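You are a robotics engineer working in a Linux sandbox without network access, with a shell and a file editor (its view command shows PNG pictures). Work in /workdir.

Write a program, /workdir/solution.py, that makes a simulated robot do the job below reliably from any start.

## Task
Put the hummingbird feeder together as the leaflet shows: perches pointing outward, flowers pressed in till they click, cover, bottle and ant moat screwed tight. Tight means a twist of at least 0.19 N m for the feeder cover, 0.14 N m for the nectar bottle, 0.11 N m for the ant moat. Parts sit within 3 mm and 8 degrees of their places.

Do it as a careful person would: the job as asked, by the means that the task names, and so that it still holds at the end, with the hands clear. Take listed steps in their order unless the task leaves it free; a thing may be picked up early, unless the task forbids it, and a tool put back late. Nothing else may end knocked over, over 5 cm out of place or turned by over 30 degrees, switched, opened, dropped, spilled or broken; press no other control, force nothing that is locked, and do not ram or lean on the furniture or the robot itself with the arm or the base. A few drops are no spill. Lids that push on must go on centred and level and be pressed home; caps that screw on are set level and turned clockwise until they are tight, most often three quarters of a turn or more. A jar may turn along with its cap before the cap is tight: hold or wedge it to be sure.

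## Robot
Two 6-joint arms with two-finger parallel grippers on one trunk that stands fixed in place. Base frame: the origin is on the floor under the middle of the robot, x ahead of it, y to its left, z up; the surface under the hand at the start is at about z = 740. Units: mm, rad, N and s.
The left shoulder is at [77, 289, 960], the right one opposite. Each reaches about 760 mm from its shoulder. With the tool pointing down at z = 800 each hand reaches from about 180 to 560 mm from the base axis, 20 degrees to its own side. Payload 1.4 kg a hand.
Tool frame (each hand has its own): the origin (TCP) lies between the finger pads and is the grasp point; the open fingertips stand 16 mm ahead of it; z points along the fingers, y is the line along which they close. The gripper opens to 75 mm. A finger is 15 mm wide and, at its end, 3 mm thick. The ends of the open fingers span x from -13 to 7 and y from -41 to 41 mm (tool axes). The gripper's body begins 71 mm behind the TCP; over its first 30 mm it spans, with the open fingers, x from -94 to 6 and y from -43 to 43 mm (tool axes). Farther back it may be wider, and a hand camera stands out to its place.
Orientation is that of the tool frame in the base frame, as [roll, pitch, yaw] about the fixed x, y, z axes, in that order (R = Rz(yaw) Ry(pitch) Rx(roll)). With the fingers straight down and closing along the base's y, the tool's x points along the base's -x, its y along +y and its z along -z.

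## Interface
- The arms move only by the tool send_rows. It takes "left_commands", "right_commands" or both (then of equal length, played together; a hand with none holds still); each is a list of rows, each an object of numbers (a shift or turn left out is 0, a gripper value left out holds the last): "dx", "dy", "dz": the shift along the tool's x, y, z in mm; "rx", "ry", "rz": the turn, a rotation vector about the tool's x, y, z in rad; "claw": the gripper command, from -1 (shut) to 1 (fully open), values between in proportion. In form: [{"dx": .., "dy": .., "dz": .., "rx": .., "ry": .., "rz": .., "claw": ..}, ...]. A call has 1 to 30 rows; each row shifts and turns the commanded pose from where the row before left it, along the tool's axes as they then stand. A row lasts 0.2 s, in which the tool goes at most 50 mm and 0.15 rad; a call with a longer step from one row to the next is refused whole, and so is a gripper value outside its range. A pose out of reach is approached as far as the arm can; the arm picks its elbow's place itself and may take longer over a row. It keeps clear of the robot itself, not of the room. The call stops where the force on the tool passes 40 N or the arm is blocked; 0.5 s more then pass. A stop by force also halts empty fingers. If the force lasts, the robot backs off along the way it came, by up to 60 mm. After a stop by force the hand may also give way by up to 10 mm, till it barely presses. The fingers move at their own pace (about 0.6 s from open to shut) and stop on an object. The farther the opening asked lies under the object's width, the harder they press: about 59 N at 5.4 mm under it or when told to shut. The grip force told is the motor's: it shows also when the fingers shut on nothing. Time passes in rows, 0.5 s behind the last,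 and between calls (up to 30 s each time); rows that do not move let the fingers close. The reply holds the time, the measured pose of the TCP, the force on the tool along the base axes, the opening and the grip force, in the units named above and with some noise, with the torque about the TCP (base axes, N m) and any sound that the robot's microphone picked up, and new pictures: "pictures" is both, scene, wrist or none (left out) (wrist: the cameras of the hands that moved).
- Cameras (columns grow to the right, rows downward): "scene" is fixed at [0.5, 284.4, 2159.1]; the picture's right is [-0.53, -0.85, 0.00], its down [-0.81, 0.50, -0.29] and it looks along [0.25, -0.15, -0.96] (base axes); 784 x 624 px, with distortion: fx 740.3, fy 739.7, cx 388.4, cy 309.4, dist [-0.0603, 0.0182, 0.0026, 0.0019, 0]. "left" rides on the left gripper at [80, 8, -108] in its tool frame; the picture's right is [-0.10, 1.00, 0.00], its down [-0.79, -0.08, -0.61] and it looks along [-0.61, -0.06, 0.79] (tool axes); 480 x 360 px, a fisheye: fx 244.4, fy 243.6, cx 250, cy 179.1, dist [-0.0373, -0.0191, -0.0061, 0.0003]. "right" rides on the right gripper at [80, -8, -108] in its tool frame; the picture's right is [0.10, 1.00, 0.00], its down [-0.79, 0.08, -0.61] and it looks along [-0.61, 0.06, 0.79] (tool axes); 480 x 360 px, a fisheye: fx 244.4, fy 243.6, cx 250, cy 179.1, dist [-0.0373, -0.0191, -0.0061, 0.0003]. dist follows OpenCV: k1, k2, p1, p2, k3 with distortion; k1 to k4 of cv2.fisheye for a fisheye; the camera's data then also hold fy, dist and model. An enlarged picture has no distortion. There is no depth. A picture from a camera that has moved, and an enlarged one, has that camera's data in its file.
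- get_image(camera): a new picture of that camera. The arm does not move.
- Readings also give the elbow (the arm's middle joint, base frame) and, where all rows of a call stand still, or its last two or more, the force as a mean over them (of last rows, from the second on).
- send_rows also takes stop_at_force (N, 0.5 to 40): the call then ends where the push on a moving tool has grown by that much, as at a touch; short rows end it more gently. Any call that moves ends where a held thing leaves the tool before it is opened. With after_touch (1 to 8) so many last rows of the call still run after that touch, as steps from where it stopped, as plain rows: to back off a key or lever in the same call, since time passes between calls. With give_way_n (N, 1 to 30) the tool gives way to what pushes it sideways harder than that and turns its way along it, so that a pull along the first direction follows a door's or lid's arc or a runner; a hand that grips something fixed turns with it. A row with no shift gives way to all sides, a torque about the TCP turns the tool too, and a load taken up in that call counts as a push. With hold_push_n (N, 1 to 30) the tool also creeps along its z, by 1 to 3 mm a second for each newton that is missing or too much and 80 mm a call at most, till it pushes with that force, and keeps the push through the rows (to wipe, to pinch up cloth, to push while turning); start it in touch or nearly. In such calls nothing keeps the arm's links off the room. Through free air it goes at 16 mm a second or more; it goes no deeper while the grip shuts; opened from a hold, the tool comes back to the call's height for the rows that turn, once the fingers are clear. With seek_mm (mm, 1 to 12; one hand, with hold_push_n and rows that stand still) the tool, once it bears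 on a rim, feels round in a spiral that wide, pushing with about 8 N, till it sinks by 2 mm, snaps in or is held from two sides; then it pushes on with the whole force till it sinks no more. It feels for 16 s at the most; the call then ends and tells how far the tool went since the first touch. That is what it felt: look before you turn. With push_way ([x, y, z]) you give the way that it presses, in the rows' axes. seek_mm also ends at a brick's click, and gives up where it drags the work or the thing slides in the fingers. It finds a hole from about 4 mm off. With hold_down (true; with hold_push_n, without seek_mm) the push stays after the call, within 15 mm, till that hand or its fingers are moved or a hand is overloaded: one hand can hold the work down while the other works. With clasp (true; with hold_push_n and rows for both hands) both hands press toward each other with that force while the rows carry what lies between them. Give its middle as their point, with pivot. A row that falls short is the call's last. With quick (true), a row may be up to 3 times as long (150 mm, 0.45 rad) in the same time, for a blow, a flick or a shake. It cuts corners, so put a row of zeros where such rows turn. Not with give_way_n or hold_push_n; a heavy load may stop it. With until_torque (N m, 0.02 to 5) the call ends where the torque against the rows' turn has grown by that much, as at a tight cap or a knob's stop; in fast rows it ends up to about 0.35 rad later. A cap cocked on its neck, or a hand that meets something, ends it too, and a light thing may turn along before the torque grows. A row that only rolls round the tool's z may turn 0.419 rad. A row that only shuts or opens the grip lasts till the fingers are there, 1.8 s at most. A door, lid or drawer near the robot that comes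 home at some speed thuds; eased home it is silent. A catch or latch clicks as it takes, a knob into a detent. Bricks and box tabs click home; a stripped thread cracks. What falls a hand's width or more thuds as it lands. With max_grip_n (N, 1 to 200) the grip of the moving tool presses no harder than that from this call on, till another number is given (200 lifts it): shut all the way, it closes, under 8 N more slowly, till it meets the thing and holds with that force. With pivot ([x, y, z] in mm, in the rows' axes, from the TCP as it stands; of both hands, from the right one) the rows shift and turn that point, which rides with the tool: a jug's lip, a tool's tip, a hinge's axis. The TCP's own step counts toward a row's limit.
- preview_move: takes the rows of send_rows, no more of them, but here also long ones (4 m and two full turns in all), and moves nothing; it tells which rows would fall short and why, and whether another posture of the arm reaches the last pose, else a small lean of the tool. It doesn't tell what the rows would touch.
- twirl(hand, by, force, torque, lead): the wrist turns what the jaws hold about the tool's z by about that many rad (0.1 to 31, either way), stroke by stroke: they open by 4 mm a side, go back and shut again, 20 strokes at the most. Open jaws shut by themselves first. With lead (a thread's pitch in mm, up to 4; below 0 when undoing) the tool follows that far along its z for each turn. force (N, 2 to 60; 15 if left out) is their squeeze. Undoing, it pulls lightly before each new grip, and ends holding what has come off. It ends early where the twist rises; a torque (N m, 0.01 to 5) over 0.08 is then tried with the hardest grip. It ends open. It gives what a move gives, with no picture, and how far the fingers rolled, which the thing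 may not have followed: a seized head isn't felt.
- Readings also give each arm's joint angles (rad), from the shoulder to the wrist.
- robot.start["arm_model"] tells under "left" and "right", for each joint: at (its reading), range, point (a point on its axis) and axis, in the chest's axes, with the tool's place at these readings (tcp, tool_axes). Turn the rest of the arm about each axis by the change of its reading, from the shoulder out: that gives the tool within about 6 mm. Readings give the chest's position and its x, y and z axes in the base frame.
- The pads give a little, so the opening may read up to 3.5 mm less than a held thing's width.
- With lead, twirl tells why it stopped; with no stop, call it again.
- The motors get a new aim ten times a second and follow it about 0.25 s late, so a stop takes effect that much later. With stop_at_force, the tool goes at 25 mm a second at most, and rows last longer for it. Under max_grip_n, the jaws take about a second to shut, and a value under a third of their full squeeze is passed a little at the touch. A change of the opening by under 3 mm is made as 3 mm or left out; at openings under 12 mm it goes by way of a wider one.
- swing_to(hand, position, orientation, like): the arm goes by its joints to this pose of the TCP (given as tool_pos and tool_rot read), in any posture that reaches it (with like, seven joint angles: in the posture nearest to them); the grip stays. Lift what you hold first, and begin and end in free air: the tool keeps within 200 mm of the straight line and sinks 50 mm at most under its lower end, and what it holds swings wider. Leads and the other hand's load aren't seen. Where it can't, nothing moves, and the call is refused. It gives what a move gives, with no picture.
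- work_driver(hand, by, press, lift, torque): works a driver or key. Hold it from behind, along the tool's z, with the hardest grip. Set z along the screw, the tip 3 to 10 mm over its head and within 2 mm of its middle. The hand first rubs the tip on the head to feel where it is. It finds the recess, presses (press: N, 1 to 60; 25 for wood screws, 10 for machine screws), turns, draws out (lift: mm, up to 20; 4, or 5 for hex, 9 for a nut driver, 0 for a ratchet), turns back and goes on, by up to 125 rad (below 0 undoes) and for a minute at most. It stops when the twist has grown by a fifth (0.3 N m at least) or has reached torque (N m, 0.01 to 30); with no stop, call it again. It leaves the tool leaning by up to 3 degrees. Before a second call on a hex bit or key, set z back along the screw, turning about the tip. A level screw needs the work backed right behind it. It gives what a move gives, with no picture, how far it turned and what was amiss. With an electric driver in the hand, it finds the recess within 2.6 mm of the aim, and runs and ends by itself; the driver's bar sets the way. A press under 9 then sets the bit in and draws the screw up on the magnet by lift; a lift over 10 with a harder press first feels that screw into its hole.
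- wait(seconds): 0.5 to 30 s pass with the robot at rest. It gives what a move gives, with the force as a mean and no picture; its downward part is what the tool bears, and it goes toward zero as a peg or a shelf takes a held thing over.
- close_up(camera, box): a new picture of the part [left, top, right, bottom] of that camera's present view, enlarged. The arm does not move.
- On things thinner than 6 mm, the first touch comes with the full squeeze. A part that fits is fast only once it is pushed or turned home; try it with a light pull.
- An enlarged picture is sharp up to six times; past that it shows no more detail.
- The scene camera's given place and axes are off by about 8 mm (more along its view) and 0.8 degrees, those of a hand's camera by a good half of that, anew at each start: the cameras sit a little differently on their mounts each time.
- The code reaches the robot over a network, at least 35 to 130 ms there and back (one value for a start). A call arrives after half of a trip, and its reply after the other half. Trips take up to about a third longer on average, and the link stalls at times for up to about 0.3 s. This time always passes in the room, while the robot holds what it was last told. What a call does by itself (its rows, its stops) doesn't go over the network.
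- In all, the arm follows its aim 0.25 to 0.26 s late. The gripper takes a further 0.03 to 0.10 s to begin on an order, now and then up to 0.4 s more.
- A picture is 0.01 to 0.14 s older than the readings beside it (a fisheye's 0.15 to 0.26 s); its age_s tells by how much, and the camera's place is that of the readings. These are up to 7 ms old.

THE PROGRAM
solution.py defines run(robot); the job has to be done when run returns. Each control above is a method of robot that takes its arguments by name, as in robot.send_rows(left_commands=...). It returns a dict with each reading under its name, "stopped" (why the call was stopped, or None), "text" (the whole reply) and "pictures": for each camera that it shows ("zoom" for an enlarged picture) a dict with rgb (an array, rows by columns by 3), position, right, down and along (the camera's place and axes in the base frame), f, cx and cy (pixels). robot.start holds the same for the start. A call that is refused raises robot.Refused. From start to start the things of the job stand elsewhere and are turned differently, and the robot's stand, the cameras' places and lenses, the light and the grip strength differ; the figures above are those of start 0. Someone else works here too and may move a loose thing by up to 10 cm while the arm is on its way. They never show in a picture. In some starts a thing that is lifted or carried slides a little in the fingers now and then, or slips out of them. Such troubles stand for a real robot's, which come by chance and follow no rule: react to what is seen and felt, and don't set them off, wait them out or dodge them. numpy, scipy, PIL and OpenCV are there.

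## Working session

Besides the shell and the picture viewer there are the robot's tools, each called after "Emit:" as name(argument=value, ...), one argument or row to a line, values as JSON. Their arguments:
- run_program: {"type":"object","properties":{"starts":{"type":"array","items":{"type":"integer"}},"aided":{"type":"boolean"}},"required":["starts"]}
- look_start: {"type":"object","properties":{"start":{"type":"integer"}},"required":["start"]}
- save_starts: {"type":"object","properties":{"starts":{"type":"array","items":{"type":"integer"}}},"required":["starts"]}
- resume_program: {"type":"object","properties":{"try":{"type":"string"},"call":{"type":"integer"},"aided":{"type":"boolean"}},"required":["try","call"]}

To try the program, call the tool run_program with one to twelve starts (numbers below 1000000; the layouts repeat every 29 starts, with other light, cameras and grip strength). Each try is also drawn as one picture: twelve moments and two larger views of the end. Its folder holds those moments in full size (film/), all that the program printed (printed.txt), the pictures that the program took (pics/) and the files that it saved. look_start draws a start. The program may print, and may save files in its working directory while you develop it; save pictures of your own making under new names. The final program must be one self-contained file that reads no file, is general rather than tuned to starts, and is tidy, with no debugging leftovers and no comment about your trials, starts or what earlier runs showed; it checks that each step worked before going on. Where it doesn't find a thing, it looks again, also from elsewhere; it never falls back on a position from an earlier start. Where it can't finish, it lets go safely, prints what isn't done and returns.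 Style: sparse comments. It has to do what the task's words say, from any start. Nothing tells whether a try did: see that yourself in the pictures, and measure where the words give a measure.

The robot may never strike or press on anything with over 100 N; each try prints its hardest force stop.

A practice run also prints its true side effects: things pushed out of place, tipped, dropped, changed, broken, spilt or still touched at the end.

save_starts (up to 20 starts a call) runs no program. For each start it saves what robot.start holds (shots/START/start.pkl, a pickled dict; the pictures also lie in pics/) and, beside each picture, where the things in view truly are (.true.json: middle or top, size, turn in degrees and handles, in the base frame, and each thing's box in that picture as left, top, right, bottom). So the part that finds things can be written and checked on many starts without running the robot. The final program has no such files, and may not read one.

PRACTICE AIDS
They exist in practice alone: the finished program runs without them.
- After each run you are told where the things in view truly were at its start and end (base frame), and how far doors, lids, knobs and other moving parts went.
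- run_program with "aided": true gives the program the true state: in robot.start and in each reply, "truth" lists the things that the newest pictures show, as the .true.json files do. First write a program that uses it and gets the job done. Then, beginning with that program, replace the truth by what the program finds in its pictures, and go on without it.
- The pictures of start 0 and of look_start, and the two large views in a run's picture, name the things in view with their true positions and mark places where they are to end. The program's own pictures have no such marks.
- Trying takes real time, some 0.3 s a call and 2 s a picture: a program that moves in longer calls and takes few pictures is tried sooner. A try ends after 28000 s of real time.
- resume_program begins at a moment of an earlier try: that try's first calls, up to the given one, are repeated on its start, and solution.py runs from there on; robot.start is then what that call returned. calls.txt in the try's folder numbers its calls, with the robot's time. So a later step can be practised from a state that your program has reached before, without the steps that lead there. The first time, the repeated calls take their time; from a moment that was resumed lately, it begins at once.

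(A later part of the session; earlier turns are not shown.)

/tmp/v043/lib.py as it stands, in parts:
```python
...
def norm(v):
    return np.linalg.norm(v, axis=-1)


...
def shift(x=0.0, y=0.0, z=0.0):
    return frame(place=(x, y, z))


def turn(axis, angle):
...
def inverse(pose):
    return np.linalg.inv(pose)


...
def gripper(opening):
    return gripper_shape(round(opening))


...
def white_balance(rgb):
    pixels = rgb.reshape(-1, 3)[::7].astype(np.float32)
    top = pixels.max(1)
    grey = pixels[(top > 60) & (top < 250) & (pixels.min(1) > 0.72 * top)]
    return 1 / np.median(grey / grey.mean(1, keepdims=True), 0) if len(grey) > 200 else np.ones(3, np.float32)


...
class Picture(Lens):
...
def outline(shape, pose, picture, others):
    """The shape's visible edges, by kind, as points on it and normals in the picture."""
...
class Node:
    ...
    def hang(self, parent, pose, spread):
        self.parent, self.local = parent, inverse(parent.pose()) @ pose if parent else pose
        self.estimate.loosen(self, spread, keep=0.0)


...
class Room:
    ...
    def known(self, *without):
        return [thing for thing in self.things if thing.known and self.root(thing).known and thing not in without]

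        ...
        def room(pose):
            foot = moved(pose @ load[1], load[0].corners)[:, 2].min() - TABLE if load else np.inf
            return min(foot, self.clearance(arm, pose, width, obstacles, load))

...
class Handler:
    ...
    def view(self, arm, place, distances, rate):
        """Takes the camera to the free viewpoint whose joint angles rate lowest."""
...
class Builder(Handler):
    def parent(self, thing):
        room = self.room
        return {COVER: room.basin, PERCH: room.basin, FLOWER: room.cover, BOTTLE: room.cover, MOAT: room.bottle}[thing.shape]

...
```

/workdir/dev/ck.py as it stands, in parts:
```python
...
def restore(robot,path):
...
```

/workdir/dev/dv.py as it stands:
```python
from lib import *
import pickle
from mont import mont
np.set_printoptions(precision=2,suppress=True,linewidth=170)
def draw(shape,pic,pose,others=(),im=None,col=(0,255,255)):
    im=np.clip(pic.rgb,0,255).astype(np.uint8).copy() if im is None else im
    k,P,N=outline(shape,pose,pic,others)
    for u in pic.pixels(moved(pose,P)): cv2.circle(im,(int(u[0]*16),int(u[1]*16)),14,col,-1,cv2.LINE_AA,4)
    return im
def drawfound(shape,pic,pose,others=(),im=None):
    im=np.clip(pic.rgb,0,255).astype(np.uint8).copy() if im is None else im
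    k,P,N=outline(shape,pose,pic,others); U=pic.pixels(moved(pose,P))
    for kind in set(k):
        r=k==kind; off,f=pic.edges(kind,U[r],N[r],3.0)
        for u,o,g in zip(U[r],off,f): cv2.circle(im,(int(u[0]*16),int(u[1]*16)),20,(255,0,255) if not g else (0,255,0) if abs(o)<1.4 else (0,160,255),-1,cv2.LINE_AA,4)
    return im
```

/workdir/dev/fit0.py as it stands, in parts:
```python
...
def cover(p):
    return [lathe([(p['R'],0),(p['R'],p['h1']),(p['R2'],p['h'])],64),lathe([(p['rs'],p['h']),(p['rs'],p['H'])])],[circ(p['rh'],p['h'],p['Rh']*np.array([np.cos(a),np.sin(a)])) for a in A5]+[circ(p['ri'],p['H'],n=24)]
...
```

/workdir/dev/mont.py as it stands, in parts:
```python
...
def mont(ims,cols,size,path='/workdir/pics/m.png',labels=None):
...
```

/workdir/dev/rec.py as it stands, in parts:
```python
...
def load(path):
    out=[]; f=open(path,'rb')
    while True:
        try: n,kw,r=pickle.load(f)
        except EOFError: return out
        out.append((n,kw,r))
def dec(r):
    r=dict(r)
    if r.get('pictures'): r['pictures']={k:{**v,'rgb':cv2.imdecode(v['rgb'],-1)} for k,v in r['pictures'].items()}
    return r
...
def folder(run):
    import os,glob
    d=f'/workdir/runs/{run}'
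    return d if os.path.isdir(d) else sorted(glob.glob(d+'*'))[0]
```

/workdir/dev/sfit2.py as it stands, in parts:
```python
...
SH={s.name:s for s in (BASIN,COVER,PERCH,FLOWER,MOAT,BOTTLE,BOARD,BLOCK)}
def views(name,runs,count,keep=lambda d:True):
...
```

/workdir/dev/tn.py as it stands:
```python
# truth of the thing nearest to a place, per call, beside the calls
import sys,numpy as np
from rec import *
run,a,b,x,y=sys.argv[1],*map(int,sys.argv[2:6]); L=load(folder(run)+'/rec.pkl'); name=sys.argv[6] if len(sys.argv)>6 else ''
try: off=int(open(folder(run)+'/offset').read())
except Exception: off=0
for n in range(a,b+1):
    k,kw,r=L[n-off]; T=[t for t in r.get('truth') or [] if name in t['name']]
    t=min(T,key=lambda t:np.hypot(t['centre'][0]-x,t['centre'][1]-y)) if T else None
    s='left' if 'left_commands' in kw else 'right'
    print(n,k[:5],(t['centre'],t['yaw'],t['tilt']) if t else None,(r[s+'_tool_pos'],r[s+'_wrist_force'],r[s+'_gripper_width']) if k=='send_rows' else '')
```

```bash
cd /workdir/dev; F='s/[(),]//g; s/\x27//g'; ./seg 043_start1 560 607 250 | grep -v -e "basin True" | sed -e "$F" | cut -c1-140 | head -40; OMP_NUM_THREADS=1 python tn.py 043_start1 578 586 380 -160 perch; OMP_NUM_THREADS=1 python calls.py 043_start1 p 400 571 578 582 584
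```

```text
 aimed 561 [ 0.26 -0.42 -0.14 0.12 0.23 0.04]
 gripped 562 perch 14.8 15.3 0.1 [5.2 -1.4 3.9]
 look 564 left perch True [ 1.12 0. 0.87 54.33] [461.5 451.9 764.8] 26.2
 plan 564 perch [left main 36 10 [302. -14. 776.]]
 look 567 left perch True [15.68 0. 0.78 39.2 ] [287.9 -4.5 790.4] 1.0
 look 568 left basin None [ 0.61 7.16 -0.64] [366.9 -56.6 753.7] 0.0
 over 568 [ 5.69 1.47 18.32 0.08 -1.05 -0.08]
 over 570 [ 2.53 -0.92 0.81 -0.38 0.1 -0.88]
 over 572 [ 0.77 0.16 0.71 -0.32 0.12 -0.73]
 over 574 [-0.51 0.57 3.26 -0.01 0.42 -0.4 ]
 over 576 [ 1.34 -0.82 -1.33 -0.15 0.17 0.07]
 over 578 [ 1.7 -0.95 -1.57 -0.06 -0.15 0.24]
 over 580 [-1.27 1.09 2.91 0.03 0.33 -0.44]
 down 581 31.4 24.4 [-1.1 1.0 29.2] 
 look 583 left perch True [ 2.03 0. 0.77 39.08] [295.7 -10.6 772.9] 0.3
 over 584 [-1.98 1.28 2.25 0.23 0.42 -0.35]
SETBACK 585 the left hand met something
 plan 586 perch [left main 10 10 [303. -15. 776.]]
 look 588 left perch True [ 1.01 0. 0.78 40.47] [294.4 -8.1 787.6] 0.4
 look 589 left basin None [0.63 7.76 1.61] [368.8 -57.8 753.5] 0.1
 over 589 [ 0.74 0.06 15.75 0.06 -0.28 0.22]
 over 591 [ 1.93 -1.31 1.93 -0.18 0.28 -0.36]
 over 593 [ 2.01 -0.13 -0.84 -0.2 0.22 -0.13]
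 over 595 [ 1.59 0.35 0.69 -0.06 0.05 -0.14]
 over 597 [ 1.48 -0.37 1.37 0.06 0.11 -0.21]
 over 599 [-0.3 0.56 2.68 -0.2 -0.05 -0.27]
 over 601 [-0.31 1.97 2.27 0.56 0.08 0.09]
 down 602 31.2 24.4 [-1.7 1.7 28.0] 
 look 604 left perch True [ 1.29 2. 0.78 39.39] [297.1 -13.7 771.8] 3.4
 over 605 [-0.74 1.98 1.84 -0.25 3.82 0.42]
SETBACK 606 the left hand met something
 plan 607 perch [left main 6 6 [307. -19. 776.]]
578 close ([395.0, -146.0, 757.0], -73.0, 0) 
579 send_ ([396.0, -147.0, 757.0], -73.0, 0) ([309.1, -16.1, 795.6], [0.3, -1.5, 9.7], 14.8)
580 close ([396.0, -147.0, 757.0], -73.0, 0) 
581 send_ ([396.0, -147.0, 757.0], -73.0, 0) ([307.4, -14.0, 790.6], [-1.1, 1.0, 29.2], 14.8)
582 send_ ([396.0, -147.0, 757.0], -73.0, 0) ([308.9, -15.6, 794.3], [-1.8, 1.5, 18.8], 14.8)
583 close ([396.0, -147.0, 757.0], -73.0, 0) 
584 close ([396.0, -147.0, 757.0], -73.0, 0) 
585 send_ ([396.0, -147.0, 757.0], -73.0, 0) ([308.8, -15.7, 793.9], [-0.9, -0.2, 22.4], 14.8)
586 send_ ([396.0, -147.0, 757.0], -73.0, 0) ([309.1, -14.6, 810.4], [0.4, -0.4, -2.7], 14.8)
```

View /workdir/pics/m.png

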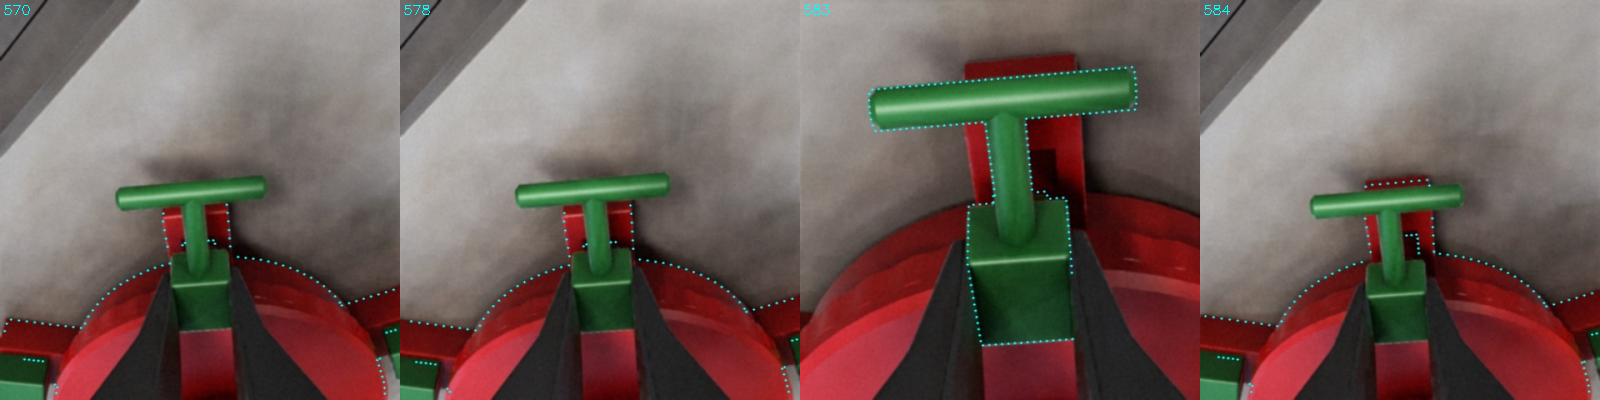

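```bash
cd /workdir/dev; F='s/[(),]//g; s/\x27//g'; ./seg 043_start5 1887 1930 250 | grep -v -e "basin True" | sed -e "$F" | cut -c1-150 | head -40; OMP_NUM_THREADS=1 python calls.py 043_start5 1925 1927 | cut -c1-300;  ./seg 043_start5 2084 2090 250 | sed -e "$F" | cut -c1-150; ./seg 043_start1 421 440 250 | sed -e "$F" | cut -c1-150;  ./seg 043_start5 1697 1711 250 | sed -e "$F" | cut -c1-150; ./seg 043_start3 484 500 250 | sed -e "$F" | cut -c1-150
```

```text
 look 1887 right flower True [ 2.89 0. 0.96 80.5 ] [ 410.2 -224. 774.8] 1.2
 check flower True [ 0.31 -0.04 0.08 -1.4 -0.11 -159.93]
CHECKPOINT 1887 None
 plan 1887 flower [left main 1 0 [290. 48. 770.] right main 0 0 [ 455. -200. 795.]]
 look 1890 left flower True [ 0. 0. 0.94 70.86] [536.9 355.4 749.6] 36.8
 plan 1890 flower [left petals 13 4 [339. 81. 763.] right main 36 10 [ 454. -198. 795.]]
 look 1892 left flower True [ 3.92 0. 0.91 67.78] [536.7 355. 749.7] 36.6
 look 1894 left flower True [17.1 0. 0.87 59.01] [536.3 354.9 749.3] 36.6
 look 1896 left flower None [ 0.55 0.29 -4.59] [536.3 354.9 749.3] 36.6
 look 1898 left flower None [ 0.63 13.77 -6.3 ] [536.3 354.9 749.3] 36.6
 look 1900 left flower None [ 0.59 6.38 -5.65] [536.3 354.9 749.3] 36.6
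 aimed 1900 [-0.17 -0.6 -1.53 -0.1 -0.13 -0.07]
 gripped 1901 flower 26.3 26.5 1.4 [0.1 -0.5 1.5]
 gripped 1902 flower 25.5 26.5 1.4 [-7.7 -0.5 1.5]
 look 1904 left flower True [ 7.74 0. 0.63 15. ] [539.6 355.6 767.8] 35.7
 plan 1904 flower [left petals 13 3 [339. 81. 763.] right main 36 10 [ 454. -198. 795.]]
 look 1906 left flower True [ 2.84 0. 0.55 -0.04] [334.4 78.2 774.2] 45.8
 look 1911 left flower True [ 2.72 0. 0.95 72.85] [341.1 79.8 749.1] 37.2
 plan 1911 flower [right main 27 10 [ 454. -198. 795.]]
 look 1914 right flower True [ 2.69 2. 0.93 78.15] [338.8 78.2 748. ] 40.4
 look 1916 right flower True [ 0. 0. 0.9 57.38] [339.1 75.8 751.1] 144.8
 plan 1916 flower [left petals 35 50 [339. 89. 759.] right main 50 10 [ 454. -198. 795.]]
 look 1919 left flower True [ 0. 0. 0.99 80.88] [340. 79.3 749.7] 39.3
 plan 1919 flower [right main 29 10 [ 454. -198. 795.]]
 look 1922 right flower True [22.3 0. 0.89 68.33] [338.9 78.7 748.9] 39.9
 look 1924 right flower True [ 6.88 0. 0.74 38.78] [339. 78.9 748.8] 40.2
 look 1926 right flower True [ 0. 0. 0.85 48.87] [339.1 76.4 750.7] 144.9
SETBACK 1927 the right arm was stopped: stopped in row 12 right hand: the force on the tool passed its limit at 50 N the readings are from after the s
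 plan 1928 flower [left petals 35 50 [469. 82. 759.] right main 51 10 [ 454. -198. 795.]]
1925 send_ r 8 [ 0.5 -1.3 20.8  0.6 -0.   1.1]  > [332.2  65.  767.6] F [-4.1 -4.3  1.6] M [0.02 0.07 0.04] w 29.4 0.1  
1926 close_up right
1927 send_ r 30 [-112.4   -7.3   51.9   -4.5 -146.4   -0.2]  > [345.7  64.6 804.6] F [-1.8 -4.9  4.4] M [-1.55  0.22  0.01] w 29.4 0.0 stopped in row 12 (right hand): the force on the tool passed its limit at 50 N (the readings are from after the stop); the commanded pose is now the measured one sto
 refind 2086 [ 0.79 141.09 -3. ]
 plan 2086 moat [right main 9 80 [336. 94. 962.]]
 look 2089 right moat False [ 0. -9.35 21.32] [438.4 -24. 762.5] 88.8
SETBACK 2089 the moat is not where it was
 discover scene moat [355. 194. 772.] [ 0.84 63.46 9.71] True
 look 421 left perch True [ 7.38 0. 0.92 42.71] [ 335.3 -141.4 755.9] 0.7
 check perch True [-0.47 0.22 -0.04 -0.36 0.57 -0.2 ]
CHECKPOINT 421 None
 plan 421 perch [left main 43 43 [453. 474. 764.] left main 37 10 [342. 21. 775.]]
 look 424 left perch True [ 2.92 0. 0.77 23.35] [620.1 132.9 745.2] 27.0
 look 426 left perch None [ 0.65 10.21 -2.39] [620.1 132.9 745.2] 27.0
 aimed 427 [ 0.13 -0.45 0.07 -0. 0.25 0.16]
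 gripped 428 perch 15.2 15.3 0.0 [-8.6 5.6 2.2]
 look 430 left perch True [ 7.53 0. 0.55 -0.15] [622.7 135.9 767.9] 20.1
 plan 430 perch [left main 44 37 [453. 475. 765.] left main 37 10 [342. 21. 775.]]
 look 433 left perch True [5.11 0. 0.58 2.34] [462.8 460.9 769.8] 28.1
 look 439 left perch False [ 0.75 20.38 3.7 ] [463. 459.7 743. ] 27.1
SETBACK 439 the perch is not where it was
 discover left perch [463. 445. 745.] [ 0.9 36.43 4.04] True
 look 1697 left flower True [ 2.58 0. 0.9 71.98] [ 390.3 -141.4 775.1] 0.4
 check flower True [ 0.35 0.15 0.72 0.7 0.23 -120.74]
CHECKPOINT 1697 None
 plan 1697 flower [left main 31 30 [ 443. -138. 795.]]
 look 1699 left flower True [21.07 0. 0.95 84.5 ] [528.7 359.2 750. ] 1.1
 look 1701 left flower True [ 7.7 0. 0.94 80.15] [528.7 358.9 750.8] 1.2
 look 1703 left flower True [ 7.89 0. 0.88 64.55] [528.7 359.1 750.8] 1.1
 look 1705 left flower True [11.69 0. 0.92 70.55] [528.8 359.1 750.8] 1.1
 look 1707 left flower True [ 2.72 0. 0.9 65.38] [528.7 359. 751.2] 1.1
 look 1709 left flower True [ 8.98 0. 0.9 65.2 ] [528.8 359.1 751.2] 1.1
 aimed 1709 [-3.99 3.39 2.44 0. -1.82 -0.61]
 gripped 1710 flower 0.0 13.6 0.7 [-7.0 1.6 2.4]
SETBACK 1710 the grip on the flower failed
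 look 484 right flower True [ 1.99 0. 0.85 60.03] [335.1 11.6 775.6] 0.3
 check flower True [ 0.25 0.09 0.54 -0.5 0.06 -19.5 ]
CHECKPOINT 484 None
 plan 484 flower [left main 0 1 [338. 65. 795.]]
 look 488 left flower True [ 5.11 0. 0.98 84.79] [582.3 242.6 750.2] 0.3
 look 490 left flower True [ 6.39 0. 0.91 70.04] [582.4 242.6 750.3] 0.2
 look 492 left flower True [14.08 0. 0.93 72.86] [582.6 242.6 749.8] 0.2
 look 494 left flower True [ 4.07 0. 0.95 65.96] [582.4 242.5 750.3] 0.2
 look 496 left flower True [ 1.6 0. 0.93 73.59] [582.4 242.5 750.2] 0.2
 look 498 left flower True [ 1.44 0. 0.93 71.26] [582.4 242.5 750.1] 0.2
 aimed 498 [-1.72 -1.1 3.36 0.16 -0.73 -0.16]
 gripped 499 flower 3.4 13.6 0.5 [-9.3 0.3 6.7]
SETBACK 499 the grip on the flower failed
```

```bash
cd /workdir/dev; OMP_NUM_THREADS=1 python calls.py 043_start5 1700 1710 | grep send | cut -c1-200;  OMP_NUM_THREADS=1 python calls.py 043_start3 489 499 | grep send | cut -c1-200; OMP_NUM_THREADS=1 python - <<'EOF'
from sfit2 import *
ims=[]
for run,n in (('043_start5',1699),('043_start5',1709),('043_start3',488),('043_start3',498)):
    D=[d for d in pickle.load(open(folder(run)+'/views.pkl','rb')) if d['call']<=n][-1]
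    L=load(folder(run)+'/rec.pkl'); st=dec(L[0][2])
    pic=Picture(dec(L[D['call']][2])['pictures']['zoom'],None,white_balance(st['pictures'][D['side']]['rgb']))
    im=None
    for k,p in D['others']:
        if k=='board' or not isinstance(k,str) and norm(p[:3,3])<150: im=draw(SH[k] if k=='board' else gripper(k),pic,p,(),im)
    ims.append(im)
mont(ims,4,400)
EOF
```

```text
1700 send_ l 9 [-1.1 10.6 34.  -0.4 -0.6 -1.5]  > [535.8 338.8 795.6] F [ 2.2 -1.6  1.2] M [0.01 0.   0.04] w 29.4 0.1  
1702 send_ l 8 [-1.3 -1.5 27.1  0.7 -1.2  1.5]  > [533.6 349.6 771.9] F [-8.7  1.7  2.3] M [-0.03 -0.01  0.06] w 29.4 0.1  
1704 send_ l 9 [ 1.8 -1.5  1.5  0.2  0.5  0. ]  > [529.9 352.6 776.6] F [ 3.3 -3.1  4.5] M [-0.08  0.06  0.09] w 29.4 0.0  
1706 send_ l 8 [-2.3  2.2  3.4  0.  -1.  -0.3]  > [534.8 351.6 768.7] F [-10.4   0.9   2.4] M [ 0.   -0.09  0.04] w 29.4 0.1  
1708 send_ l 9 [ 1.9 -2.6 -2.2  0.3  0.9  0.4]  > [528.6 354.  776.2] F [ 1.1 -2.6  3.9] M [-0.04  0.03  0.1 ] w 29.4 0.2  
1710 send_ l 1 [0. 0. 0. 0. 0. 0.] {'max_grip_n': 6} > [529.  354.9 774. ] F [-7.   1.6  2.4] M [0.04 0.01 0.04] w 0.0 16.5  
489 send_ l 9 [-0.4 -2.4 37.  -0.2 -0.6 -0.4]  > [576.7 240.  791.3] F [ 9.9  0.  -0.2] M [ 0.03  0.05 -0.06] w 27.9 0.0  
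491 send_ l 8 [ 0.2 -5.5 17.6  1.2  0.3  0.1]  > [582.5 237.7 777.6] F [ 8.  -0.4  3.3] M [ 0.08  0.16 -0.08] w 27.9 0.3  
493 send_ l 8 [-0.5  0.2  4.5  0.2 -0.3 -0.1]  > [586.  238.9 773. ] F [ 4.5 -0.8  1. ] M [ 0.03  0.07 -0.05] w 27.9 0.0  
495 send_ l 8 [ 0.4  3.2 -0.5 -0.7  0.4  0.1]  > [581.3 237.6 777.2] F [ 4.3 -0.2  5.6] M [ 0.13  0.13 -0.08] w 27.9 0.1  
497 send_ l 8 [-0.9 -0.5  3.7  0.1 -0.4 -0.2]  > [580.8 237.3 776.4] F [-10.    0.9   6.7] M [ 0.08  0.12 -0.06] w 27.9 0.9  
499 send_ l 1 [0. 0. 0. 0. 0. 0.] {'max_grip_n': 6} > [577.3 235.8 776.2] F [-9.3  0.3  6.7] M [ 0.02  0.03 -0.01] w 3.4 4.6  
```

View /workdir/pics/m.png

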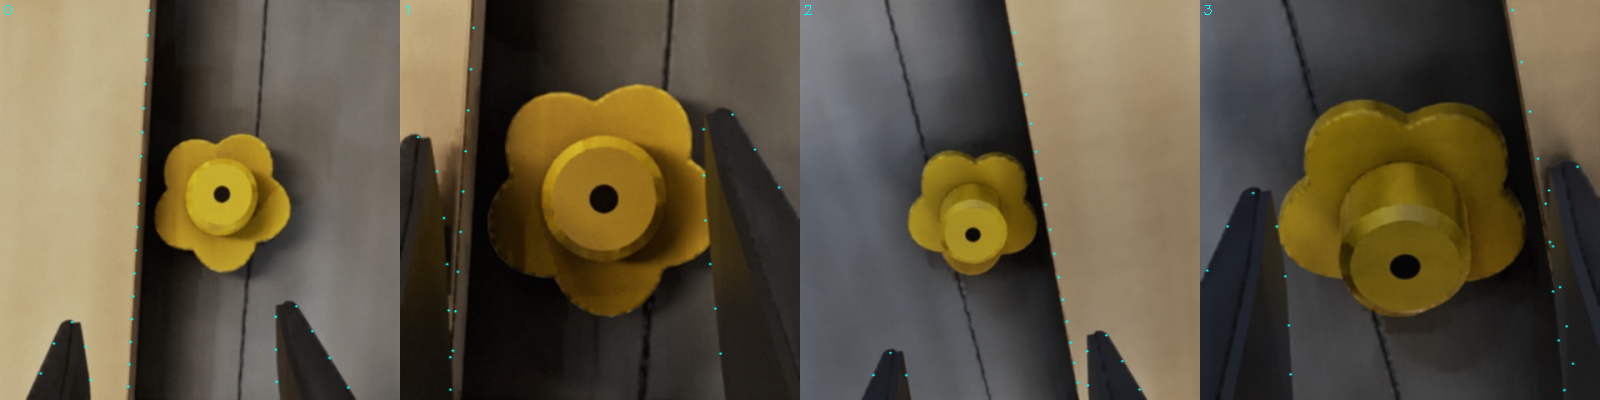

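```bash
cd /workdir/dev; cat > t24.py <<'EOF'
from exp import *
job=ck.restore(None,folder('043_start2')+'/ck_486.pkl'); room=job.room; arm=room.arms[0]
for thing,seen,z in ((room.bottle,room.basin,95),(room.moat,room.bottle,24.5)):
    if thing is room.moat: room.bottle.hang(room.cover,room.cover.pose()@shift(z=12.3),np.eye(6))
    pose=job.parent(thing).pose()@shift(z=HEIGHTS[thing.shape][0]+4); out=[]
    for pitch in range(-90,101,10):
        tool=pose@shift(z=z)@turn(Y,180-pitch)@shift(x=1.5,z=-5); view=inverse(tool@arm.camera.local)
        oth=[(t.shape,view@t.pose()) for t in room.known(seen,thing)]+[(gripper(50),view@tool)]
        a=outline(seen.shape,view@seen.pose(),arm.camera.lens,oth+[(thing.shape,view@pose)])
        b=outline(thing.shape,view@pose,arm.camera.lens,oth)
        out.append((round(np.degrees(np.arcsin(tool[2,0]))),len(a[0]),int((a[0]=='ring').sum()),int((a[0]=='red').sum()),'|',len(b[0]),int((b[1][:,2]<13).sum())))
    print(thing.shape.name,*out,sep='\n')
for run,n in (('043_start1',1235),('043_start2',706),('043_start5',2130),('043_start5',1990),('043_start2',606)):
    L=load(folder(run)+'/rec.pkl')
    k,kw,r=[l for l in L[:n] if l[0]=='send_rows'][-1]; s='left' if 'left_commands' in kw else 'right'
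    print(run,n,np.degrees(np.arcsin(Rotation.from_euler('xyz',r[s+'_tool_rot']).as_matrix()[2,0])))
EOF
OMP_NUM_THREADS=1 python t24.py | tr -d "(),'" | paste -sd' ' | fold -w 200;  for s in 1 2 5; do ./lg 043_start$s 100 | sed -n '/plan [0-9]* moat/,$p' | grep -E "over|down" | tail -4; done
```

```text
bottle 90 0 0 0 | 203 0 80 0 0 0 | 218 0 70 0 0 0 | 236 0 60 0 0 0 | 239 0 50 0 0 0 | 186 0 40 0 0 0 | 140 0 30 5 0 5 | 148 0 20 6 0 6 | 149 0 10 27 0 27 | 189 0 0 31 0 31 | 164 0 -10 33 0 33 | 174 9 
-20 14 0 14 | 164 11 -30 11 0 11 | 169 13 -40 10 0 10 | 169 15 -50 9 0 9 | 167 15 -60 4 0 3 | 160 14 -70 1 0 1 | 151 13 -80 0 0 0 | 141 7 -90 0 0 0 | 134 6 -80 0 0 0 | 128 6 moat 90 49 0 21 | 139 25 8
0 48 0 17 | 129 24 70 41 6 0 | 99 0 60 44 0 0 | 69 0 50 29 0 0 | 46 0 40 0 0 0 | 18 0 30 5 0 0 | 32 0 20 35 0 0 | 54 0 10 63 14 0 | 83 0 0 130 63 4 | 113 4 -10 174 80 18 | 131 23 -20 198 88 22 | 145 2
6 -30 197 94 21 | 151 31 -40 160 75 24 | 155 34 -50 119 55 21 | 164 38 -60 88 37 20 | 159 40 -70 68 34 13 | 153 36 -80 58 34 9 | 143 37 -90 45 34 5 | 128 36 -80 136 32 0 | 104 36 043_start1 1235 -71.2
7594971427439 043_start2 706 -61.36377985851115 043_start5 2130 -28.36141085897575 043_start5 1990 50.076511294433956 043_start2 606 51.909976238852586
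 over 1242 [-0.69 -0.65 -0.3 0.16 0.1 -0.09]
 down 1243 167.8 170.8 [-1.4, -0.9, 1.4] 
 down 1244 166.9 170.1 [-1.1, -0.6, 4.8] 
 review [('cover', [True], ([20.8, -0.5, 0.2])), ('bottle', [True], ([11.7, 1. , -0.5])), ('moat', [
 over 707 [ 0.06 0.51 -0.76 0.17 -0.17 -0.37]
 down 708 169.1 170.8 [-0.3, 0.0, 1.8] 
 down 709 166.9 170.1 [-1.4, -1.0, 3.7] 
 review [('cover', [True], ([20.7, 0. , 0.1])), ('bottle', [True], ([11.5, -0.3, 0.5])), ('moat', [T
 over 2137 [ 0.1 0.54 -0.1 0.18 -0.16 -0.01]
 down 2138 168.7 170.8 [-1.1, 1.3, 1.2] 
 down 2139 167.0 170.1 [2.3, -0.7, 6.5] 
 review [('cover', [True, True], ([20.3, 1.1, -0.3])), ('bottle', [True, True], ([10.8, -1.1, 0.6]))
```

```bash
cd /workdir/dev; ls; wc -l src/*; cat src/a_geometry.py src/b_shapes.py
```

```text
__pycache__
a.txt
b.txt
ba.py
base.py
build.py
cal10.pkl
cal18.pkl
cal2.pkl
cal8.pkl
calls.py
ck.py
cur.py
cur_perch.py
dump.py
dv.py
ed.py
ev.py
exp.py
fake.py
final.py
fit0.py
g1.py
g2.py
g3.py
g4.py
g4b.py
lg
lib.py
mont.py
obs.pkl
rec.py
rp.py
seg
sfit.py
sfit2.py
sm.py
src
stub.py
t1.py
t10.py
t11.py
t12.py
t13.py
t14.py
t15.py
t16.py
t17.py
t18.py
t19.py
t2.py
t20.py
t21.py
t22.py
t23.py
t24.py
t3.py
t4.py
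t5.py
t6.py
t7.py
t8.py
t9.py
tn.py
tr.py
truth.py
v1.py
   148 src/a_geometry.py
   147 src/b_shapes.py
   255 src/c_vision.py
   132 src/d_estimate.py
   130 src/e_arm.py
   372 src/f_room.py
   249 src/g_plan.py
   252 src/h_job.py
   402 src/i_feeder.py
  2087 total
"""Assembles the hummingbird feeder: cover, perches, flowers, bottle, ant moat.

Lengths are in mm and angles in degrees; poses are 4 x 4 matrices.
"""
import contextlib
import copy
import functools
import itertools
import ck  # DEV

import cv2
import numpy as np
from scipy.ndimage import map_coordinates
from scipy.spatial import ConvexHull, cKDTree
from scipy.spatial.transform import Rotation

TABLE = 740.0
SIDE = {'left': 1.0, 'right': -1.0}
X, Y, Z = range(3)
FIFTHS = np.arange(5) * 72.0


class Setback(Exception):
    """A step went wrong, but may be tried again."""


class Unfinished(Exception):
    """The job cannot go on."""


# ---------------------------------------------------------------- geometry

def norm(v):
    return np.linalg.norm(v, axis=-1)


def unit(v):
    return v / np.maximum(norm(v), 1e-9)[..., None]


def frame(rotation=np.eye(3), place=(0, 0, 0)):
    pose = np.eye(4)
    pose[:3, :3], pose[:3, 3] = rotation, place
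    return pose


def shift(x=0.0, y=0.0, z=0.0):
    return frame(place=(x, y, z))


def turn(axis, angle):
    angle = np.radians(angle)
    pose = np.tile(np.eye(4), np.shape(angle) + (1, 1))
    a, b = (axis + 1) % 3, (axis + 2) % 3
    pose[..., a, a] = pose[..., b, b] = np.cos(angle)
    pose[..., b, a] = np.sin(angle)
    pose[..., a, b] = -np.sin(angle)
    return pose


def inverse(pose):
    return np.linalg.inv(pose)


def moved(pose, points):
    return np.asarray(points, float) @ pose[:3, :3].T + pose[:3, 3]


def twist(step):
    return frame(cv2.Rodrigues(np.radians(np.array(step[3:], float)))[0], step[:3])


def untwist(pose):
    return np.r_[pose[:3, 3], np.degrees(Rotation.from_matrix(pose[:3, :3]).as_rotvec())]


def gap(a, b):
    """Distance and angle between two poses."""
    step = untwist(inverse(a) @ b)
    return norm(step[:3]), norm(step[3:])


def adjoint(pose):
    rotation = pose[:3, :3]
    lever = np.radians(np.cross(pose[:3, 3], rotation.T).T)
    return np.block([[rotation, lever], [np.zeros((3, 3)), rotation]])


def tilt(pose):
    return np.degrees(np.arccos(np.clip(pose[..., 2, 2], -1, 1)))


def levelled(pose):
    """The pose with its z axis set upright by the least turn."""
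    axis = unit(np.cross(pose[:3, 2], (0, 0, 1.0)))
    return frame(twist(np.r_[0, 0, 0, axis * tilt(pose)])[:3, :3] @ pose[:3, :3], pose[:3, 3])


def pointing_down(place, yaw=0.0, lean=0.0, roll=0.0):
    """Tool pose with the fingers down, leaning by lean towards the heading yaw."""
    return shift(*place) @ turn(Z, yaw) @ turn(Y, 180 - lean) @ turn(Z, roll)


# -------------------------------------------------------------- kinematics

JOINTS = ((Z, (0, 0, 0)), (Y, (20, 0, 0)), (Y, (0, 0, 264)),
          (Y, (-60, 0, 245)), (X, (0, 0, 74)), (Z, (0, 0, 35.3)))
FLANGE = shift(44, 0, 131)
LOWEST = np.array([-148.0, -28, 17, -88, -88, -118])
HIGHEST = np.array([148.0, 118, 175, 88, 88, 118])
MASSES = ((1, 1.2, (0, 0, 132)), (2, 1.0, (-50, 0, 125)), (3, 0.45, (0, 0, 60)),
          (4, 0.4, (0, 0, 20)), (5, 0.75, (5, 0, 40)))


def links(angles):
    """Frames of the six joints and the tool, in the shoulder's frame."""
    pose, frames = np.eye(4), []
    for (axis, offset), angle in zip(JOINTS, np.moveaxis(angles, -1, 0)):
        pose = pose @ shift(*offset) @ turn(axis, angle)
        frames.append(pose)
    return frames + [pose @ FLANGE]


def joint_angles(pose):
    """Angles that reach tool poses in the shoulder's frame, and the stretch to spare."""
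    wrist = pose[..., :3, 3] - 44 * pose[..., :3, 0] - 166.3 * pose[..., :3, 2]
    swing = np.degrees(np.arctan2(wrist[..., 1], wrist[..., 0]))
    hand = turn(Z, -swing) @ pose
    pitch = np.arctan2(hand[..., 0, 2], hand[..., 2, 2]) % (2 * np.pi)
    out = norm(wrist[..., :2]) - 20 - 74 * np.sin(pitch)
    up = wrist[..., 2] - 74 * np.cos(pitch)
    upper, fore = 264.0, np.hypot(60, 245)
    bend = np.arccos(np.clip((out ** 2 + up ** 2 - upper ** 2 - fore ** 2) / (2 * upper * fore), -1, 1))
    lift = np.arctan2(out, up) - np.arctan2(fore * np.sin(bend), upper + fore * np.cos(bend))
    elbow = bend + np.arctan2(60, 245)
    rest = np.degrees([lift, elbow, pitch - lift - elbow, -np.arcsin(np.clip(hand[..., 1, 2], -1, 1)),
                       np.arctan2(hand[..., 1, 0], hand[..., 1, 1])])
    return np.stack([swing, *rest], -1), upper + fore - np.hypot(out, up)


def weight_torques(angles):
    frames, torques = links(angles), np.zeros(6)
    for link, mass, middle in MASSES:
        place = moved(frames[link], middle)
        for j in range(link + 1):
            axis, lever = frames[j][:3, JOINTS[j][0]], place - frames[j][:3, 3]
            torques[j] += (axis[1] * lever[0] - axis[0] * lever[1]) * mass * 0.00981
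    return torques
# ------------------------------------------------------------------ shapes

def lathe(profile, sides=32, centre=(0, 0)):
    angle = np.arange(sides) * 2 * np.pi / sides
    ring = np.c_[np.cos(angle), np.sin(angle)] * 2 / (1 + np.cos(np.pi / sides))
    return np.vstack([np.c_[centre + radius * ring, np.full(sides, z)] for radius, z in profile])


def box(xs, ys, zs):
    return np.array(list(itertools.product(xs, ys, zs)), float)


def rod(start, end, radius, sides=12):
    along = np.subtract(end, start)
    axes = np.linalg.svd(along[None])[2][::-1].T
    axes[:, 2] = unit(along)
    return moved(frame(axes, start), lathe([(radius, 0), (radius, norm(along))], sides))


def fivefold(points):
    return [moved(turn(Z, angle), points) for angle in FIFTHS]


class Convex:
    def __init__(self, corners, colour=None):
        self.corners, self.colour = corners, colour
        self.low, self.high = corners.min(0), corners.max(0)
        self.centre, self.radius = (self.low + self.high) / 2, norm(self.high - self.low) / 2
        hull = ConvexHull(corners)
        self.faces, self.planes = corners[hull.simplices], np.unique(hull.equations.round(4), axis=0)

    def entry(self, eye, rays):
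        """How many of their lengths the rays run before they enter."""
        slope = rays @ self.planes[:, :3].T
        run = -(self.planes[:, :3] @ eye + self.planes[:, 3]) / np.where(slope == 0, 1e-12, slope)
        near, far = np.where(slope < 0, run, -np.inf).max(1), np.where(slope < 0, np.inf, run).min(1)
        return np.where((0 < near) & (near < far), near, np.inf)

    def distance(self, points, limit):
        inside = (points > self.low - limit) & (points < self.high + limit)
        near = points[inside[:, 0] & inside[:, 1] & inside[:, 2]]
        return (near @ self.planes[:, :3].T + self.planes[:, 3]).max(1).min(initial=limit)

    def surface(self, spacing):
        points = [self.corners]
        for face in self.faces:
            count = int(norm(face - np.roll(face, 1, 0)).max() / spacing * 1.5) + 1
            a, b = np.nonzero(np.tri(count + 1))
            points.append(np.c_[count - a, a - b, b] @ face / count)
        points = np.vstack(points)
        return points[np.unique((points / spacing).round(), axis=0, return_index=True)[1]]


class Shape:
    """Convex pieces, with the dark holes and red rings drawn on them."""

    def __init__(self, name, colour, pieces, holes=(), rings=(), pale=(), folds=1, spacing=3.0):
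        self.name, self.colour, self.holes, self.rings = name, colour, list(holes), rings
        self.symmetries = turn(Z, np.arange(folds) * 360 / folds)
        self.pieces = [Convex(p, colour) for p in pieces] + [Convex(p, 'pale') for p in pale]
        self.corners = np.vstack([piece.corners for piece in self.pieces])
        self.centre = (self.corners.min(0) + self.corners.max(0)) / 2
        self.radius = norm(self.corners - self.centre).max()
        self.hull = self.corners[ConvexHull(self.corners).vertices]
        self.spacing = spacing

    def surface(self):
        return np.vstack([piece.surface(self.spacing) for piece in self.pieces])

    def carrying(self, parts):
        """A copy that includes other shapes, given with their poses on this one and whether their turn is known."""
        whole = copy.copy(self)
        whole.pieces = self.pieces + [Convex(moved(pose, piece.corners), piece.colour)
                                      for shape, pose, _ in parts for piece in shape.pieces]
        whole.holes = self.holes + [moved(pose, hole) for shape, pose, sure in parts if sure for hole in shape.holes]
        return whole

    def nearest(self, pose, other):
        """Of the poses that look just like pose, the one most like other."""
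        alike = pose @ self.symmetries
        return alike[(alike[:, :3, :3] * other[:3, :3]).sum((1, 2)).argmax()]

    def resting(self, pose, place, floor=TABLE):
        """The shape, turned as pose, with its middle over place and its foot on the floor."""
        corners = self.corners @ pose[:3, :3].T
        middle = pose[:2, :3] @ self.centre
        return frame(pose[:3, :3], (*(place[:2] - middle), floor - corners[:, 2].min()))


LUG_RADIUS, LUG_TOP = 74.3, 15.25
PORT_RADIUS, COVER_FACE, SOCKET_TOP = 43.5, 11.9, 29.2
PEG, STEM = 11.73, 8.2
MOAT_RING = [(7.75 * np.cos(a), 0, 56 + 7.75 * np.sin(a)) for a in np.arange(13) * np.pi / 6]

BASIN = Shape('basin', 'red',
              [lathe([(58.55, 0), (58.55, 27.4)], 48)] + fivefold(box((54, 87), (-9.75, 9.75), (0, LUG_TOP))),
              fivefold(box((LUG_RADIUS - 4.1, LUG_RADIUS + 4.1), (-5.06, 5.06), [LUG_TOP])), folds=5, spacing=4)
COVER = Shape('cover', 'red',
              [lathe([(64.2, 0), (64.2, 9.9), (62.2, COVER_FACE)], 48), lathe([(16.9, COVER_FACE), (16.9, SOCKET_TOP)])],
              fivefold(lathe([(4.1, COVER_FACE)], 16, (PORT_RADIUS, 0))) + [lathe([(13.3, SOCKET_TOP)], 24)],
              folds=5, spacing=4)
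PERCH = Shape('perch', 'green',
              [box((-6.63, 11.78), (-7.65, 7.65), (0, 13.3)), box((-3.57, 3.57), (-4.59, 4.59), (-PEG, 0)),
               rod((11.78, 0, 7.75), (35.95, 0, 7.75), 2.68), rod((35.95, -17.4, 7.75), (35.95, 17.4, 7.75), 2.68)], spacing=2)
FLOWER = Shape('flower', 'yellow',
               [lathe([(6.82, 0), (6.82, 11.3), (5.55, 12.6)], 20), lathe([(3, -STEM), (3.6, 0.6 - STEM), (3.6, 0)], 16)]
               + fivefold(lathe([(6.3, 0), (6.3, 2.4)], 20, (7.68, 0))), [lathe([(1.55, 12.6)], 12)], folds=5, spacing=2)
BOTTLE = Shape('bottle', 'red', [lathe([(2.65, 162.6), (2.65, 172.3), (1.9, 173.4)], 12), lathe([(11.8, 158), (11.8, 162.6)], 20)],
               rings=[(27.75, 67.2), (27.75, 95.4), (27.75, 123.4)], folds=72, spacing=5,
               pale=[lathe([(13, 0), (13, 23.8)]), lathe([(13, 23.8), (23.9, 30.7), (27, 38.6), (27.7, 48.3), (27.7, 146.2),
                                                          (23.8, 154.3), (11, 157.9)])])
MOAT = Shape('moat', 'red',
             [lathe([(13.8, 0), (13.8, 12)]), lathe([(20.8, 12), (22.1, 14.7), (22.1, 34.8)]), rod((0, 0, 34.8), (0, 0, 48.3), 2.2)]
             + [rod(a, b, 1.72, 6) for a, b in zip(MOAT_RING, MOAT_RING[1:])], folds=2)
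BOARD = Shape('board', 'wood', [box((-134, 134), (-64.4, 64.4), (1, 19.3))], folds=2, spacing=5)
BLOCK = Shape('block', 'wood', [box((-49.3, 49.3), (-44.3, 44.3), (2, 29.5))], [lathe([(13.4, 29.5)], 24)], folds=2, spacing=5)

# Sections through a finger: z, front x, back x, outer y, inner y.
FINGER = ((16, 4.9, -6.8, 2.5, 0), (15, 5.9, -7.8, 2.7, 0), (-10, 5.4, -27.7, 7.5, 0.5), (-28, 6.3, -45.7, 14.2, 2.1),
          (-42, 6.1, -68, 20.5, 2), (-50, 7, -92, 24, 0), (-64, 7, -92, 24, 0))
MOUNT = {'left': frame(cv2.Rodrigues(np.array([-0.4955, -0.5472, 1.6019]))[0], (79.8, 8, -108.1)),
         'right': frame(cv2.Rodrigues(np.array([-0.5334, -0.4834, 1.4164]))[0], (79.8, -8, -108.8))}


def fingers(opening, spans=((0, 3), (2, 4), (3, 5), (4, 7)), fullness=0.5):
    return [np.array([(x, side * (opening / 2 + y), z) for z, front, back, outer, inner in FINGER[first:last]
                      for x, y in ((front, inner), (back, inner), (front, outer),
                                   (front - 3 + fullness * (back - front), outer))])
            for side in (1, -1) for first, last in spans]


def pad_depth(points):
    """How far points in the tool's frame lie inside the outline of the finger pads."""
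    x, z = points[:, 0], points[:, 2]
    return np.minimum(np.minimum(16 - z, 5.7 - x), 0.78 * x - 0.62 * z + 15.4)


def gripper(opening):
    return gripper_shape(round(opening))


@functools.cache
def gripper_shape(opening):
    body = [box((-97, 12), (-46, 46), (-100, -59)), lathe([(38, -175), (38, -100)], 10, (-44, 0)),
            box((68, 100), (-22, 22), (-132, -101)), box((0, 75), (-14, 14), (-140, -108))]
    return Shape('gripper', 'black', fingers(opening) + body, spacing=20)
```

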